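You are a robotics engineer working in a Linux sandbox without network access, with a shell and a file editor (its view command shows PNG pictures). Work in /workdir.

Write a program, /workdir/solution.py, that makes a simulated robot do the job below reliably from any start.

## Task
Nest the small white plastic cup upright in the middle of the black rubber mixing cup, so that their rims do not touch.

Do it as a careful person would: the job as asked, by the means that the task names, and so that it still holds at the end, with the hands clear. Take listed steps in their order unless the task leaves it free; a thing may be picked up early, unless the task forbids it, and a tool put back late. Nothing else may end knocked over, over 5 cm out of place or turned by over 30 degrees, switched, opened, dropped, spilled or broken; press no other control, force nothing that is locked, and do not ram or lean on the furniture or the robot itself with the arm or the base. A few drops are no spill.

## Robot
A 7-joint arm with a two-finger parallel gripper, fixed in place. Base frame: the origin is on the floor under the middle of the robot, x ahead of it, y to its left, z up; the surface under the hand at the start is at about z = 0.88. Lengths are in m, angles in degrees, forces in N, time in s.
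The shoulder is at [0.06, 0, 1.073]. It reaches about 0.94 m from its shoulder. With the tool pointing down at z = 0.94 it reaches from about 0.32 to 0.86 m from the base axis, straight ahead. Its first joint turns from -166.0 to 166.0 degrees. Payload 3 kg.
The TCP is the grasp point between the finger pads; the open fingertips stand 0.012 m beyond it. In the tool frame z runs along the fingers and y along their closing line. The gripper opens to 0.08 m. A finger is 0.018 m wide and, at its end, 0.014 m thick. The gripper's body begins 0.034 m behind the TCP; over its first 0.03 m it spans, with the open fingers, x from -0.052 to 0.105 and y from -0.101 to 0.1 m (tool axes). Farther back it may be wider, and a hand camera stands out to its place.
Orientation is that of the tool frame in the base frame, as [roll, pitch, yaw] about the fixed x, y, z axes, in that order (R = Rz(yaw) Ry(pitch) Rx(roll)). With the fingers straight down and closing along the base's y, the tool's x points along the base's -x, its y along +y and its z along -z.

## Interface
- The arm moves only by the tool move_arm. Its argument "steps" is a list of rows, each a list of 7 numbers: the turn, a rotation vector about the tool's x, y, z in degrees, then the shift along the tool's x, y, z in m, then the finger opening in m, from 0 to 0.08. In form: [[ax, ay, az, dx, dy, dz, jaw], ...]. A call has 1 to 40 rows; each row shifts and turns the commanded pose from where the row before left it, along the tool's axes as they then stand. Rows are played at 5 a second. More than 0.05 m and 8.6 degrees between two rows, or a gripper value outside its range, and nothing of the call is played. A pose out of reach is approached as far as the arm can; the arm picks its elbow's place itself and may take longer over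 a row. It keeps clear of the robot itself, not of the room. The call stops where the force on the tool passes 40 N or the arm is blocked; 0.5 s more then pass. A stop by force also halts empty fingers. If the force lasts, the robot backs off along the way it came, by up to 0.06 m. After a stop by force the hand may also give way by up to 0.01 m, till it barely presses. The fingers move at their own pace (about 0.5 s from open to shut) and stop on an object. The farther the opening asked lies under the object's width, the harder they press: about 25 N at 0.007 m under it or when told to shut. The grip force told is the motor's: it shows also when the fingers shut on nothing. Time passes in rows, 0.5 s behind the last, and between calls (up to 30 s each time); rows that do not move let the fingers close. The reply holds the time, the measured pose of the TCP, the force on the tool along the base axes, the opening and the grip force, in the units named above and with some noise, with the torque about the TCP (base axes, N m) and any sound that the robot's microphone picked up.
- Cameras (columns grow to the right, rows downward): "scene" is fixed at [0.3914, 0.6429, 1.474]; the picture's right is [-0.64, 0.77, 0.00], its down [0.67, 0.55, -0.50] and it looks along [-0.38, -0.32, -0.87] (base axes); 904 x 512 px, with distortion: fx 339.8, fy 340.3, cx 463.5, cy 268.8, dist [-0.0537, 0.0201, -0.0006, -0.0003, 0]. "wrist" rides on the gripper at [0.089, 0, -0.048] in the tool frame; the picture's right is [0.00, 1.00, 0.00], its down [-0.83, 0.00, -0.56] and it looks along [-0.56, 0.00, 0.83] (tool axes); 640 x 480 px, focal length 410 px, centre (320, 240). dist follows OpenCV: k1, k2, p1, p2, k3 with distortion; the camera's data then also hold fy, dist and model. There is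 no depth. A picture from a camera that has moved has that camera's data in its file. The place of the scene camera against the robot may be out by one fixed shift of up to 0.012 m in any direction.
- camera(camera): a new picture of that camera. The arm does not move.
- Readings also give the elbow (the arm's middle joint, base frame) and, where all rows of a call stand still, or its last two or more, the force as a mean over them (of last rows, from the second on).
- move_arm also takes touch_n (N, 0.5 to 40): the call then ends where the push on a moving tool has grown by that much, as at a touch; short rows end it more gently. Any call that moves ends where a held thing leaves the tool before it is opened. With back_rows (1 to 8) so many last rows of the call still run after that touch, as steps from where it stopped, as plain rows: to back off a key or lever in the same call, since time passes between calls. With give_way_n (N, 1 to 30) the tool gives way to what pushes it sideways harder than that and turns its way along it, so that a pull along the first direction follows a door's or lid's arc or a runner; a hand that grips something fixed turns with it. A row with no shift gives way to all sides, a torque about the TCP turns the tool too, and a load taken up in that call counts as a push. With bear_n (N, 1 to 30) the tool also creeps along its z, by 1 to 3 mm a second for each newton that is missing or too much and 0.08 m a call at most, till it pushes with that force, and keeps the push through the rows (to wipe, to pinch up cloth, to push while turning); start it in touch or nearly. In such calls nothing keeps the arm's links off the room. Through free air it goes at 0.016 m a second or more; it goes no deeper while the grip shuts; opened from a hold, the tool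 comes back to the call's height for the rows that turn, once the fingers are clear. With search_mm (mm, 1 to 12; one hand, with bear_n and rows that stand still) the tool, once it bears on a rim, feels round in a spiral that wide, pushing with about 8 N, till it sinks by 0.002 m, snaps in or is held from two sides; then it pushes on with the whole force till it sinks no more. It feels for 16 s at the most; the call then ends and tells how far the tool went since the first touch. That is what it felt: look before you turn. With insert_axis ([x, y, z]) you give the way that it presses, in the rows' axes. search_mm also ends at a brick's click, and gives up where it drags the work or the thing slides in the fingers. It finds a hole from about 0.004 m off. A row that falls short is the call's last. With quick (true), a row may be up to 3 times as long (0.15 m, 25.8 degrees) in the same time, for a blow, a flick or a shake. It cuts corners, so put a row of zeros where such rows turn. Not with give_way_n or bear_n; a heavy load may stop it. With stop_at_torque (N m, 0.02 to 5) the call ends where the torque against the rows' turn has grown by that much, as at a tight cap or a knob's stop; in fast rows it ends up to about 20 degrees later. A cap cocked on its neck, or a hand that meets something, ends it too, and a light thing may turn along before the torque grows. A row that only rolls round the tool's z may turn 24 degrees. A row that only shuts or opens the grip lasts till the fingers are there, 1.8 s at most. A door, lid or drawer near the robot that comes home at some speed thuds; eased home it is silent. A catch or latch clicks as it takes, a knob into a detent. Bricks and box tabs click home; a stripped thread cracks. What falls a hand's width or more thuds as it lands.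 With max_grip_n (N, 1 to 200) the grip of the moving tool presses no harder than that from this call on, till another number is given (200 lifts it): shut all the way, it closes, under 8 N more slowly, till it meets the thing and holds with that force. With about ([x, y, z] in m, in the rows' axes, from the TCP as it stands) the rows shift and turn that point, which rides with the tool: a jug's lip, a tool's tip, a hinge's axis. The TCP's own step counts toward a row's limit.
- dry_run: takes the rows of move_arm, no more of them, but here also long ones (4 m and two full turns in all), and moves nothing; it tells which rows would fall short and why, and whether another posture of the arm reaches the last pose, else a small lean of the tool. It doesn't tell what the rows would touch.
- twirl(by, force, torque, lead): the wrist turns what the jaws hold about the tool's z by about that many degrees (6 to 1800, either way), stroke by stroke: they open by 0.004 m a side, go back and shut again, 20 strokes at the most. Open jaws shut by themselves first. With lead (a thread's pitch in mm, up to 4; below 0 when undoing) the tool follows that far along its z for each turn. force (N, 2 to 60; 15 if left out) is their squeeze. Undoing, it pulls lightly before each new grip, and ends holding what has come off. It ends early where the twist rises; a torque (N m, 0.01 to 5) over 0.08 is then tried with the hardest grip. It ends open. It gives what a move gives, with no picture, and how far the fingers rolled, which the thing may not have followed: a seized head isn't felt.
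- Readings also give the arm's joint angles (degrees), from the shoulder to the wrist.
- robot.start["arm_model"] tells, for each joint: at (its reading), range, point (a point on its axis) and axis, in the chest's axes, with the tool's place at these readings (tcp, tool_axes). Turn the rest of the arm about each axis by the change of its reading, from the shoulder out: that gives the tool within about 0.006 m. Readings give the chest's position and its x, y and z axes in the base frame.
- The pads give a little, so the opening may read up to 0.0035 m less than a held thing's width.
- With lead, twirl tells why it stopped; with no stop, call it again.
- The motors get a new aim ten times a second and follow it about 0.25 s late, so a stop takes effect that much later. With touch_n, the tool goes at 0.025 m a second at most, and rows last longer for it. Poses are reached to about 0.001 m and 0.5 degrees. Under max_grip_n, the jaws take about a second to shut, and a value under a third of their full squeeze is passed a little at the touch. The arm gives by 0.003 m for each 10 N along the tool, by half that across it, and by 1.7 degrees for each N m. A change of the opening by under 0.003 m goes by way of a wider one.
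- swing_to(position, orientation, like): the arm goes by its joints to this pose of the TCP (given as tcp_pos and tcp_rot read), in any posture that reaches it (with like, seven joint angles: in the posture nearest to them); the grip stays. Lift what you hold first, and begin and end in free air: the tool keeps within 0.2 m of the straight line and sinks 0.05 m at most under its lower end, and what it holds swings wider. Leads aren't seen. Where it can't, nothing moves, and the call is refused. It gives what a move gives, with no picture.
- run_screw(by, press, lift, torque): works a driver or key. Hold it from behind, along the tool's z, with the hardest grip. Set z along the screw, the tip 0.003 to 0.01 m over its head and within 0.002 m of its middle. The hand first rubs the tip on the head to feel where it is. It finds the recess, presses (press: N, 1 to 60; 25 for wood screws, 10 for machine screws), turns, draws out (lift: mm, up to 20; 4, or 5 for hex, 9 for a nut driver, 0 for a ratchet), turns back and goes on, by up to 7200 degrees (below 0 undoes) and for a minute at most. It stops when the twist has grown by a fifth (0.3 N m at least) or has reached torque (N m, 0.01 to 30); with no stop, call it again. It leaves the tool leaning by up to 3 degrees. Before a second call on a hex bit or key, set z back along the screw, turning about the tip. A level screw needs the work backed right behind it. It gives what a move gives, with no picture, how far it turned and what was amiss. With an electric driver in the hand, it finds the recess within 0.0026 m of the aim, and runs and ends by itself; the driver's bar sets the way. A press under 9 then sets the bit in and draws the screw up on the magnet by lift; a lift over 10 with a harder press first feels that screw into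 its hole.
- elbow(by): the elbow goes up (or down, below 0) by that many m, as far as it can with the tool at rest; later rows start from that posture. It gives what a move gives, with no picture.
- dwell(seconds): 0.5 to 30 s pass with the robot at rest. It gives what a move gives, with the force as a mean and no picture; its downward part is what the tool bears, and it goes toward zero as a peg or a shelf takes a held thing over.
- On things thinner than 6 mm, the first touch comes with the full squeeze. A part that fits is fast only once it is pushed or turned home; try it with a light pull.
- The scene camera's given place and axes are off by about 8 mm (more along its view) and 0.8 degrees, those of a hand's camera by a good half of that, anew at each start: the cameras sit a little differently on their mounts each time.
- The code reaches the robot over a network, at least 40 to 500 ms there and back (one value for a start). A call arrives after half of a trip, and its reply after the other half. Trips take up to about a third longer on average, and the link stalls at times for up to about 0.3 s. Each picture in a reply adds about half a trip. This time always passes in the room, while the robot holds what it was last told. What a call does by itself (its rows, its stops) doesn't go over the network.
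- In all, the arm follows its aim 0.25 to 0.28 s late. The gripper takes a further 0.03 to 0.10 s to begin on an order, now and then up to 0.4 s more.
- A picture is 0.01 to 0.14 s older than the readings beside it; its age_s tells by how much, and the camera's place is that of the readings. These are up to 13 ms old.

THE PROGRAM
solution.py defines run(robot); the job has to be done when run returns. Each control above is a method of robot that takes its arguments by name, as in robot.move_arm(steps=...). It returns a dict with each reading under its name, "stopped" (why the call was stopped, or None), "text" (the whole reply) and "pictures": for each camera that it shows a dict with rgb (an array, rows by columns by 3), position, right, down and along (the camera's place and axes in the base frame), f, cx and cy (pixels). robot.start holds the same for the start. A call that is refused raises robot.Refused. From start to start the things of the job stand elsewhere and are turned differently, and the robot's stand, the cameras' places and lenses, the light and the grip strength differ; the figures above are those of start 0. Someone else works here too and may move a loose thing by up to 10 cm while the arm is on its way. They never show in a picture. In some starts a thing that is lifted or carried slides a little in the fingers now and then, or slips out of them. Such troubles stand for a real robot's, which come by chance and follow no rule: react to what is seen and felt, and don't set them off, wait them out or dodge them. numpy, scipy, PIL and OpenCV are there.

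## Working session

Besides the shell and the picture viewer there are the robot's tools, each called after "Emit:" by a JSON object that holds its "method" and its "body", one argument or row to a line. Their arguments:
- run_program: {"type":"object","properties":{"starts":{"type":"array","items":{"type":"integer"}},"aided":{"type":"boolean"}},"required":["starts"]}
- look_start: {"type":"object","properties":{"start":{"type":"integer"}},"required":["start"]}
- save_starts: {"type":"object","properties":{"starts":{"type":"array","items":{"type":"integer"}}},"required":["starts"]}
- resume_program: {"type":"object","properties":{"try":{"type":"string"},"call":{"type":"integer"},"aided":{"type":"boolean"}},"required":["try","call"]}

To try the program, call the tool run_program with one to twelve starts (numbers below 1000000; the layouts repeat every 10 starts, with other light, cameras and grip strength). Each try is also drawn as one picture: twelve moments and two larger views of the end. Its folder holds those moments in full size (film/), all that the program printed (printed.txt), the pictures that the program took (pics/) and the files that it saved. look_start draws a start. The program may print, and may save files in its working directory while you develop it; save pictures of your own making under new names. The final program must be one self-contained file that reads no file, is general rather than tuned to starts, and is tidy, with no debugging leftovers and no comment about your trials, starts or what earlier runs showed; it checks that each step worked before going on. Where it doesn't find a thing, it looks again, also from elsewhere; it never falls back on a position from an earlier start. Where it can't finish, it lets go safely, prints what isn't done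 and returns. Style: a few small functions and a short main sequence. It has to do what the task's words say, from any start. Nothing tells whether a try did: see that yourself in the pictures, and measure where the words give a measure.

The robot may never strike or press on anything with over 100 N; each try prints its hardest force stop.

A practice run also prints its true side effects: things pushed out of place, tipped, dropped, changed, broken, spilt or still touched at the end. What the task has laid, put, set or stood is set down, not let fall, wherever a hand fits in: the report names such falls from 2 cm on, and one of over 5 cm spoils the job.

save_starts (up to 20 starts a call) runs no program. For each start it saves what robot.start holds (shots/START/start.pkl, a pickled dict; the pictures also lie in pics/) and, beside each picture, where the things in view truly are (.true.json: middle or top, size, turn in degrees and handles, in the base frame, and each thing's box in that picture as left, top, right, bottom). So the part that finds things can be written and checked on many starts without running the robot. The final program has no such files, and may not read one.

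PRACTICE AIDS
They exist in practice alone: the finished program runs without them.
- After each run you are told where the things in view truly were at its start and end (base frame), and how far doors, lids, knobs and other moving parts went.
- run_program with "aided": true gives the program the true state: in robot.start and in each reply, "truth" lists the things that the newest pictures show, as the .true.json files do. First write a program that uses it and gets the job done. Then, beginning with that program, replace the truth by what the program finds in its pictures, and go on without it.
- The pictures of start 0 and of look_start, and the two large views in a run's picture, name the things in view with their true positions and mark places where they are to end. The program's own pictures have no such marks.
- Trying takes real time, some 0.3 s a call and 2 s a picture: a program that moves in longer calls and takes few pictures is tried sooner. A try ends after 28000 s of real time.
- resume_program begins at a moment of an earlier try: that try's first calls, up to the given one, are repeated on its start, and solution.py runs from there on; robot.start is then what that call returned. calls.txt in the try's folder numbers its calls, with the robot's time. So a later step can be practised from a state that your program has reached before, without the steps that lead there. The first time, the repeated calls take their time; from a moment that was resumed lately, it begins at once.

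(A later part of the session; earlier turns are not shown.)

View /tmp/a.png

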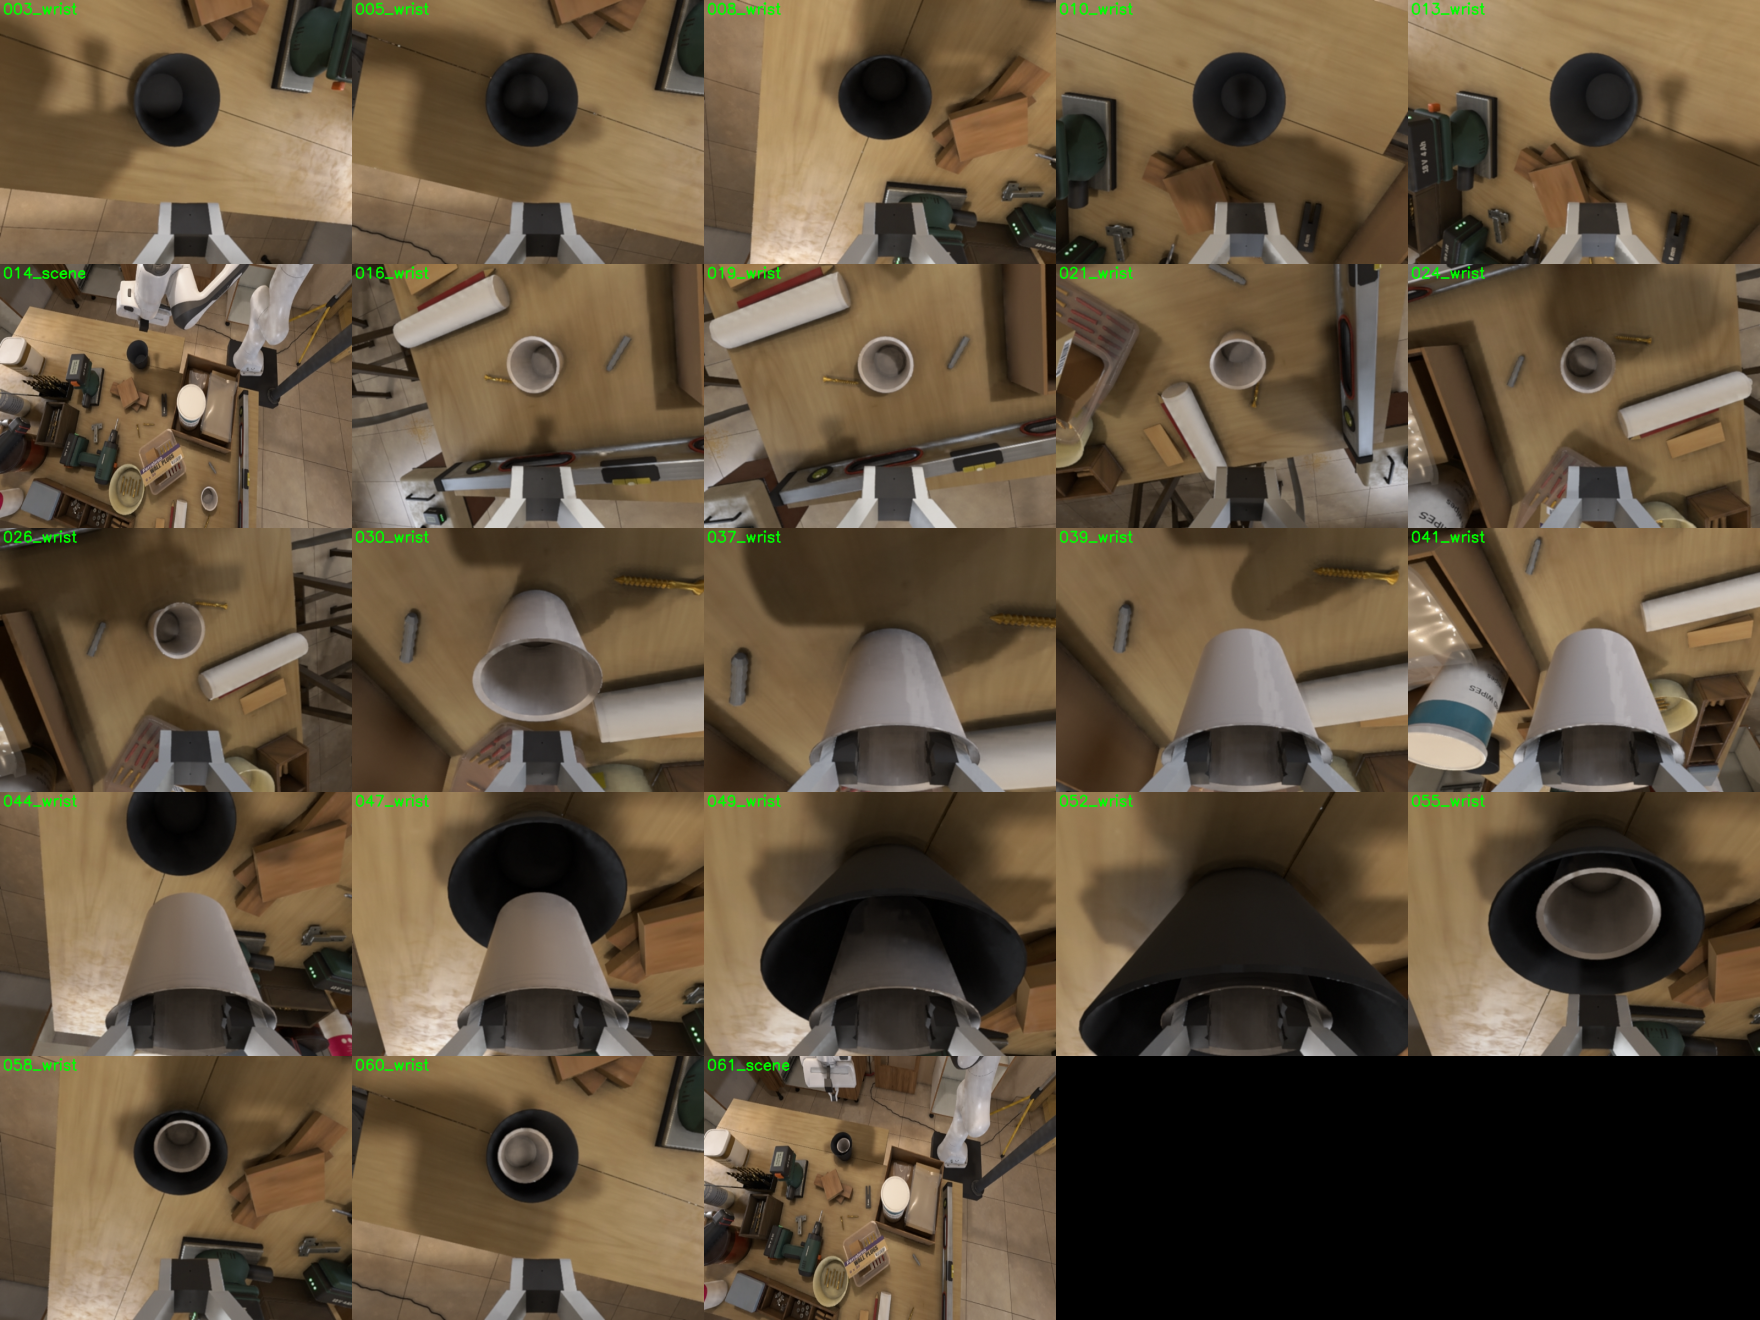

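```bash
cd /workdir && ls && ls runs dev && cat solution.py
```

```text
dev
pics
runs
shots
solution.py
start0
summ.py
dev:
brief.py
common.py
geo0.py
sheet.py
x0.pkl

runs:
002_start0
003_start0
004_start0
004_start1
004_start2
004_start3
004_start4
004_start5
005_start4
006_start8
007_start0
007_start1
007_start2
007_start3
007_start4
007_start5
007_start6
007_start7
007_start8
007_start9
import numpy as np, pickle, builtins
from scipy.spatial.transform import Rotation as Rot
def print(*a):
    with open('dbg.txt', 'a') as f: builtins.print(*a, file=f)
SHOULDER = np.array([0.06, 0, 1.073]); UP = np.array([0, 0, 1.0])
def bearing(p): return np.degrees(np.arctan2(p[1], p[0] - SHOULDER[0]))
def attitude(place, turn, pitch=0, lean=0):
    return (Rot.from_euler('ZY', [bearing(place), -lean], degrees=True) * Rot.from_euler('ZXY', [180 + turn, 180, pitch], degrees=True))
def to_polar(p, R):
    roll, pitch, yaw = R.as_euler('xyz', degrees=True)
    return np.array([np.hypot(*(p - SHOULDER)[:2]), bearing(p), p[2], roll % 360, pitch, (yaw - bearing(p) - 45) % 360 + 45])
def from_polar(q):
    a = np.radians(q[:, 1])
    return np.c_[SHOULDER[0] + q[:, 0] * np.cos(a), q[:, 0] * np.sin(a), q[:, 2]], Rot.from_euler('xyz', np.c_[q[:, 3:5], q[:, 5] + q[:, 1]], degrees=True)
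class Arm:
    def __init__(s, robot):
        s.robot, s.r, s.jaw, s.log = robot, robot.start, 0.0, []
    def pose(s): return np.array(s.r['tcp_pos']), Rot.from_euler('xyz', s.r['tcp_rot'], degrees=True)
    def go(s, p, R, step=0.04, **kw):
        a, b = to_polar(*s.pose()), to_polar(p, R)
        for n in range(2, 400):
            P, Q = from_polar(np.linspace(a, b, n))
            turns, shifts = (Q[:-1].inv() * Q[1:]).as_rotvec(degrees=True), Q[:-1].inv().apply(np.diff(P, axis=0))
            if np.linalg.norm(turns, axis=1).max() < 8.3 and np.linalg.norm(shifts, axis=1).max() < step: break
        rows = np.c_[turns, shifts, np.full(n - 1, s.jaw)].tolist() + [[0] * 6 + [s.jaw]]
        for i in range(0, len(rows), 40):
            s.r = s.robot.move_arm(steps=rows[i:i + 40], **kw)
            if s.r['stopped']: break
        print('go', np.round(p, 4), 'err', np.round((s.pose()[0] - p) * 1e3, 1), round(np.degrees((s.pose()[1].inv() * R).magnitude()), 1), s.r['stopped'], s.r['joint angles'], s.r['elbow'], s.r['gripper_width'], s.r['clock'])
    def grip(s, j):
        s.jaw = j
        s.r = s.robot.move_arm(steps=[[0] * 6 + [j]] * 2)
        print('grip', j, s.r['gripper_width'], s.r['stopped'])
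    def snap(s, tag, cam='wrist'):
        r = s.robot.camera(camera=cam)
        s.log.append((tag, r, s.r))
        T = {t['name']: t for t in r.get('truth', [])}
        print('snap', tag, [(n, t['centre'], t.get('tilt'), t.get('foot_top_z')) for n, t in T.items() if 'cup' in n])
        return T
def view(c, turn, pitch, lean, dist=0.29):
    R = attitude(c, turn, pitch, lean)
    return c - R.apply(np.array([-0.45, 0, 0.893]) * dist + [0.089, 0, -0.048]), R
def run(robot):
    T = {t['name']: t for t in robot.start['truth']}
    a = Arm(robot)
    def snap(tag, cam='wrist'): T.update(a.snap(tag, cam))
    W = lambda: np.array([*T['plastic cup']['centre'][:2], 0.948])
    B = lambda: np.array([*T['rubber mixing cup']['centre'][:2], 0.961])
    V = [(90, 20, 22), (90, 20, 8), (0, 20, 20), (-90, 20, 8), (-90, 20, 22)]
    for v in V[::-1]:
        a.go(*view(B(), *v)); snap('B')
    snap('scene', 'scene')
    for v in V:
        a.go(*view(W(), *v)); snap('W')
    R = attitude(W(), -90, -10); z = R.apply([0, 0, 1])
    p = W() - UP * 0.015 - z * 0.012
    out = np.array([np.cos(np.radians(bearing(p))), np.sin(np.radians(bearing(p))), 0])
    far = max(0, np.hypot(*(p - SHOULDER)[:2]) - 0.72)
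    a.go(p + UP * 0.2 - out * far, R)
    a.go(p + UP * 0.045, R, step=0.025); snap('hover')
    p = W() - UP * 0.015 - z * 0.012
    a.go(p + UP * 0.045, R)
    a.go(p, R, step=0.005, touch_n=3)
    if not a.r['stopped']:
        a.grip(0.022); a.grip(0.045); snap('held')
        a.go(p + UP * 0.06, R, step=0.015); snap('held')
        a.go(p + UP * 0.23 - out * far * 1.3, R, step=0.025); snap('held')
        R = attitude(B(), 0, -10); z = R.apply([0, 0, 1])
        p = B() - UP * 0.024 - z * 0.012
        out = np.array([np.cos(np.radians(bearing(p))), np.sin(np.radians(bearing(p))), 0])
        far = max(0, np.hypot(*(p - SHOULDER)[:2]) - 0.74)
        a.go(p + UP * 0.23 - out * far, R); snap('over')
        p = B() - UP * 0.024 - z * 0.012
        a.go(p + UP * 0.095, R, step=0.025); snap('over')
        p = B() - UP * 0.024 - z * 0.012
        a.go(p + UP * 0.03, R, step=0.01); snap('in')
        a.go(p - UP * 0.01, R, step=0.003, touch_n=2); snap('down')
        a.grip(0.0)
        a.go(p + UP * 0.06, R, step=0.01); snap('up')
        for v in V[2:4]:
            a.go(*view(B(), *v)); snap('N')
        snap('scene', 'scene')
    pickle.dump(a.log, open('log.pkl', 'wb'))
```

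```bash
cd /workdir && cat dev/geo0.py && cat dev/sheet.py && cat dev/brief.py && cat shots/0/pics/*wrist*.true.json | head -80; ls shots/0/pics runs/007_start3
```

```text
import pickle,numpy as np,cv2
from scipy.optimize import least_squares
from scipy.spatial.transform import Rotation as Rot
from scipy.ndimage import map_coordinates, gaussian_filter
L=pickle.load(open('runs/002_start0/log.pkl','rb'))
V=[(t,r['pictures']['wrist']) for t,r,_ in L if 'wrist' in r['pictures']]
def proj(p,X,m):
    R=np.array([p['right'],p['down'],p['along']])
    Y=Rot.from_rotvec(m[3:6]).apply((X-p['position'])@R.T-m[:3])
    return np.c_[p['cx']+p['f']*Y[:,0]/Y[:,2],p['cy']+p['f']*Y[:,1]/Y[:,2]]
a=np.linspace(0,2*np.pi,120,endpoint=False)
def circ(c,r,e=(0,0)): 
    rr=r+e[0]*np.cos(2*a)+e[1]*np.sin(2*a)
    return np.c_[c[0]+rr*np.cos(a),c[1]+rr*np.sin(a),np.full(len(a),c[2])]
def edges(img,uv,w):
    t=np.roll(uv,-1,0)-np.roll(uv,1,0); n=np.c_[t[:,1],-t[:,0]]; n/=np.linalg.norm(n,axis=1)[:,None]
    n*=np.sign(((uv-uv.mean(0))*n).sum(1))[:,None]
    s=np.arange(-w,w+.01,.25)
    P=uv[:,None]+n[:,None]*s[None,:,None]
    g=np.gradient(map_coordinates(img,[P[...,1],P[...,0]],order=1,mode='nearest'),axis=1)
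    k=g.argmax(1)
    return uv+n*s[k][:,None],n,g.max(1)
def model(x,t):
    return circ((*x[6:8],x[8]),x[9],x[10:12]) if t=='b' else circ((*x[12:14],x[14]),x[15],x[16:18])
x=np.array([0.005,0,0,0,0,0,.66,.176,.961,.061,0,0,.265,.7,.948,.0365,0,0])
for w in (20,10,5,3):
    obs=[]
    for t,p in V[:12]:
        f=gaussian_filter(p['rgb'].astype(float),(.7,.7,0))
        img=f[...,0] if t=='b' else -np.log(f[...,2]+5)+np.log(f[...,0]+5)
        q,n,g=edges(img,proj(p,model(x,t),x),w); obs.append((t,p,q,n))
    def res(x): return np.concatenate([((proj(p,model(x,t),x)-q)*n).sum(1) for t,p,q,n in obs]+[[(x[8]-.961)*1e4]])
    s=least_squares(res,x,loss='cauchy',f_scale=w/8,x_scale=1e-3);x=s.x
    print(w,np.round(x,4),np.median(abs(s.fun)))
print('rot deg',np.degrees(x[3:6]))
pickle.dump(x,open('dev/x0.pkl','wb'))
# overlays
def draw(im,uv,col): cv2.polylines(im,[np.round((uv+.5)*2*16-8).astype(np.int32)],True,col,1,cv2.LINE_AA,4)
out=[]
for i in (0,2,3,7,8,9):
    t,p=V[i]; im=p['rgb'][:,:,::-1].astype(float)
    if t=='b': im=255*(im/255)**.45*1.5
    im=cv2.resize(np.clip(im,0,255).astype(np.uint8),None,fx=2,fy=2,interpolation=cv2.INTER_CUBIC)
    draw(im,proj(p,model(x,t),x),(0,255,0))
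    if t=='b':
        draw(im,proj(p,circ((*x[6:8],.886),.035),x),(0,0,255))
    else:
        draw(im,proj(p,circ((*x[12:14],.88),.026),x),(0,0,255)); draw(im,proj(p,circ(x[12:15],.032),x),(255,0,0))
    out.append(im[:900,100:1100])
cv2.imwrite('/tmp/a.png',np.vstack([np.hstack(out[1:3]),np.hstack(out[4:6])]))
import pickle,sys,numpy as np,cv2,glob
def sheet(ims,cols=3,scale=1.0,out='/tmp/a.png'):
    ims=[cv2.resize(i,(int(640*scale),int(480*scale)),interpolation=cv2.INTER_AREA) for i in ims]
    while len(ims)%cols: ims.append(np.zeros_like(ims[0]))
    cv2.imwrite(out,np.vstack([np.hstack(ims[i:i+cols]) for i in range(0,len(ims),cols)]))
if __name__=='__main__':
    fs=sorted(glob.glob(sys.argv[1]+'/pics/*.png'))
    a,b=int(sys.argv[2]),int(sys.argv[3])
    ims=[]
    for f in fs[a:b]:
        im=cv2.resize(cv2.imread(f),(640,480)); cv2.putText(im,f.split('/')[-1][:-4],(5,25),0,.9,(0,255,0),2); ims.append(im)
    sheet(ims,int(sys.argv[4]),float(sys.argv[5]))
import sys,re
for d in sys.argv[1:]:
    print('==',d); last=None
    for l in open(d+'/dbg.txt'):
        l=l.strip()
        if l.startswith('snap'):
            t=l.replace("'plastic cup', ",'W').replace("'rubber mixing cup', ",'B')[5:]
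            body=t[t.index(' '):]
            if body!=last: print('   ',t)
            last=body
        elif l.startswith('go'):
            e=[float(x) for x in re.search(r'err \[([^\]]*)\]',l).group(1).split()]
            if 'None' not in l or max(map(abs,e))>5: print('  ',re.sub(r'stopped in row[^[]{0,45}[^[]*',lambda m:m.group(0)[:60],l)[:220])
        elif not l.startswith('grip 0.022'): print('  ',l[:150])
{"time_s": 0.0, "things": [{"name": "plastic cup", "centre": [0.265, 0.7, 0.914], "size": [0.074, 0.072, 0.068], "yaw": -90.0, "tilt": 0, "foot_top_z": [0.88, 0.948]}, {"name": "rubber mixing cup", "centre": [0.66, 0.176, 0.92], "size": [0.124, 0.121, 0.081], "yaw": 81.0, "tilt": 0, "foot_top_z": [0.88, 0.961], "box": [90, 315, 184, 425]}, {"name": "lid", "centre": [0.342, 0.44, 1.08], "size": [0.122, 0.122, 0.01], "yaw": -90.0, "tilt": 0, "foot_top_z": [1.075, 1.085], "box": [295, 19, 590, 291]}, {"name": "hand wipe tub", "centre": [0.342, 0.44, 0.982], "size": [0.114, 0.114, 0.197], "yaw": -90.0, "tilt": 0, "foot_top_z": [0.884, 1.081], "box": [311, 0, 451, 110]}, {"name": "cover cap bag", "centre": [0.202, 0.389, 0.974], "corners": [[0.282, 0.502, 0.99], [0.138, 0.514, 0.983], [0.119, 0.273, 0.976], [0.263, 0.266, 0.991]], "top_z": 0.994}, {"name": "fittings carton", "centre": [0.265, 0.37, 0.929], "size": [0.33, 0.29, 0.098], "yaw": -94.0, "tilt": 0, "foot_top_z": [0.88, 0.978], "box": [0, 0, 580, 203]}, {"name": "shelf pin bag", "centre": [0.325, 0.292, 0.901], "corners": [[0.38, 0.343, 0.885], [0.279, 0.348, 0.911], [0.273, 0.237, 0.914], [0.376, 0.235, 0.911]], "top_z": 0.915, "box": [93, 0, 271, 125]}, {"name": "hinge pack", "centre": [0.197, 0.375, 0.921], "size": [0.27, 0.13, 0.075], "yaw": -94.0, "tilt": 0, "foot_top_z": [0.884, 0.959]}, {"name": "wall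 plug box", "centre": [0.42, 0.646, 1.026], "size": [0.175, 0.05, 0.042], "yaw": -140.0, "tilt": 0, "foot_top_z": [1.005, 1.047], "box": [615, 151, 640, 220]}, {"name": "plastic packer", "centre": [0.49, 0.41, 0.883], "size": [0.1, 0.028, 0.006], "yaw": -75.0, "tilt": 0, "foot_top_z": [0.88, 0.886], "box": [289, 221, 317, 248]}, {"name": "wall plug", "centre": [0.417, 0.568, 0.887], "size": [0.03, 0.007, 0.006], "yaw": 131.0, "tilt": 0, "foot_top_z": [0.884, 0.89]}, {"name": "wall plug", "centre": [0.429, 0.579, 0.887], "size": [0.03, 0.007, 0.006], "yaw": 124.0, "tilt": 0, "foot_top_z": [0.884, 0.89]}, {"name": "wall plug tub", "centre": [0.43, 0.635, 0.942], "size": [0.155, 0.155, 0.125], "yaw": -50.0, "tilt": 0, "foot_top_z": [0.88, 1.005], "box": [525, 66, 640, 350]}, {"name": "wall plug", "centre": [0.444, 0.59, 0.887], "size": [0.03, 0.007, 0.006], "yaw": -50.0, "tilt": 0, "foot_top_z": [0.884, 0.89]}, {"name": "wall plug", "centre": [0.456, 0.601, 0.887], "size": [0.03, 0.007, 0.006], "yaw": 123.0, "tilt": 0, "foot_top_z": [0.884, 0.89]}, {"name": "hanger screw", "centre": [0.55, 0.51, 0.884], "size": [0.06, 0.01, 0.009], "yaw": 10.0, "tilt": 0, "foot_top_z": [0.88, 0.889], "box": [424, 290, 434, 296]}]}runs/007_start3:
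calls.txt
dbg.txt
film
film.png
log.pkl
pics
printed.txt
solution.py

shots/0/pics:
000_scene.json
000_scene.png
000_scene.true.json
000_wrist.json
000_wrist.png
000_wrist.true.json
```

```bash
cd /workdir && cp solution.py dev/collect.py && python -c "
import cv2,numpy as np
ims=[cv2.imread(f'shots/{i}/pics/000_scene.png') for i in range(10,20)]
ims=[cv2.resize(i,None,fx=.75,fy=.75,interpolation=cv2.INTER_AREA) for i in ims]
ims+= [np.zeros_like(ims[0])]*2
cv2.imwrite('/tmp/a.png',np.vstack([np.hstack(ims[i:i+3]) for i in range(0,12,3)]))
"; python dev/sheet.py runs/007_start4 0 24 5 0.6 && cp /tmp/a.png /tmp/b.png; python -c "
import cv2,numpy as np
ims=[cv2.imread(f'/workdir/shots/{i}/pics/000_scene.png') for i in range(10,20)]
ims=[cv2.resize(i,None,fx=.72,fy=.72,interpolation=cv2.INTER_AREA) for i in ims]
ims+= [np.zeros_like(ims[0])]*2
cv2.imwrite('/tmp/a.png',np.vstack([np.hstack(ims[i:i+3]) for i in range(0,12,3)]))
"
```

```text
(no output)
```

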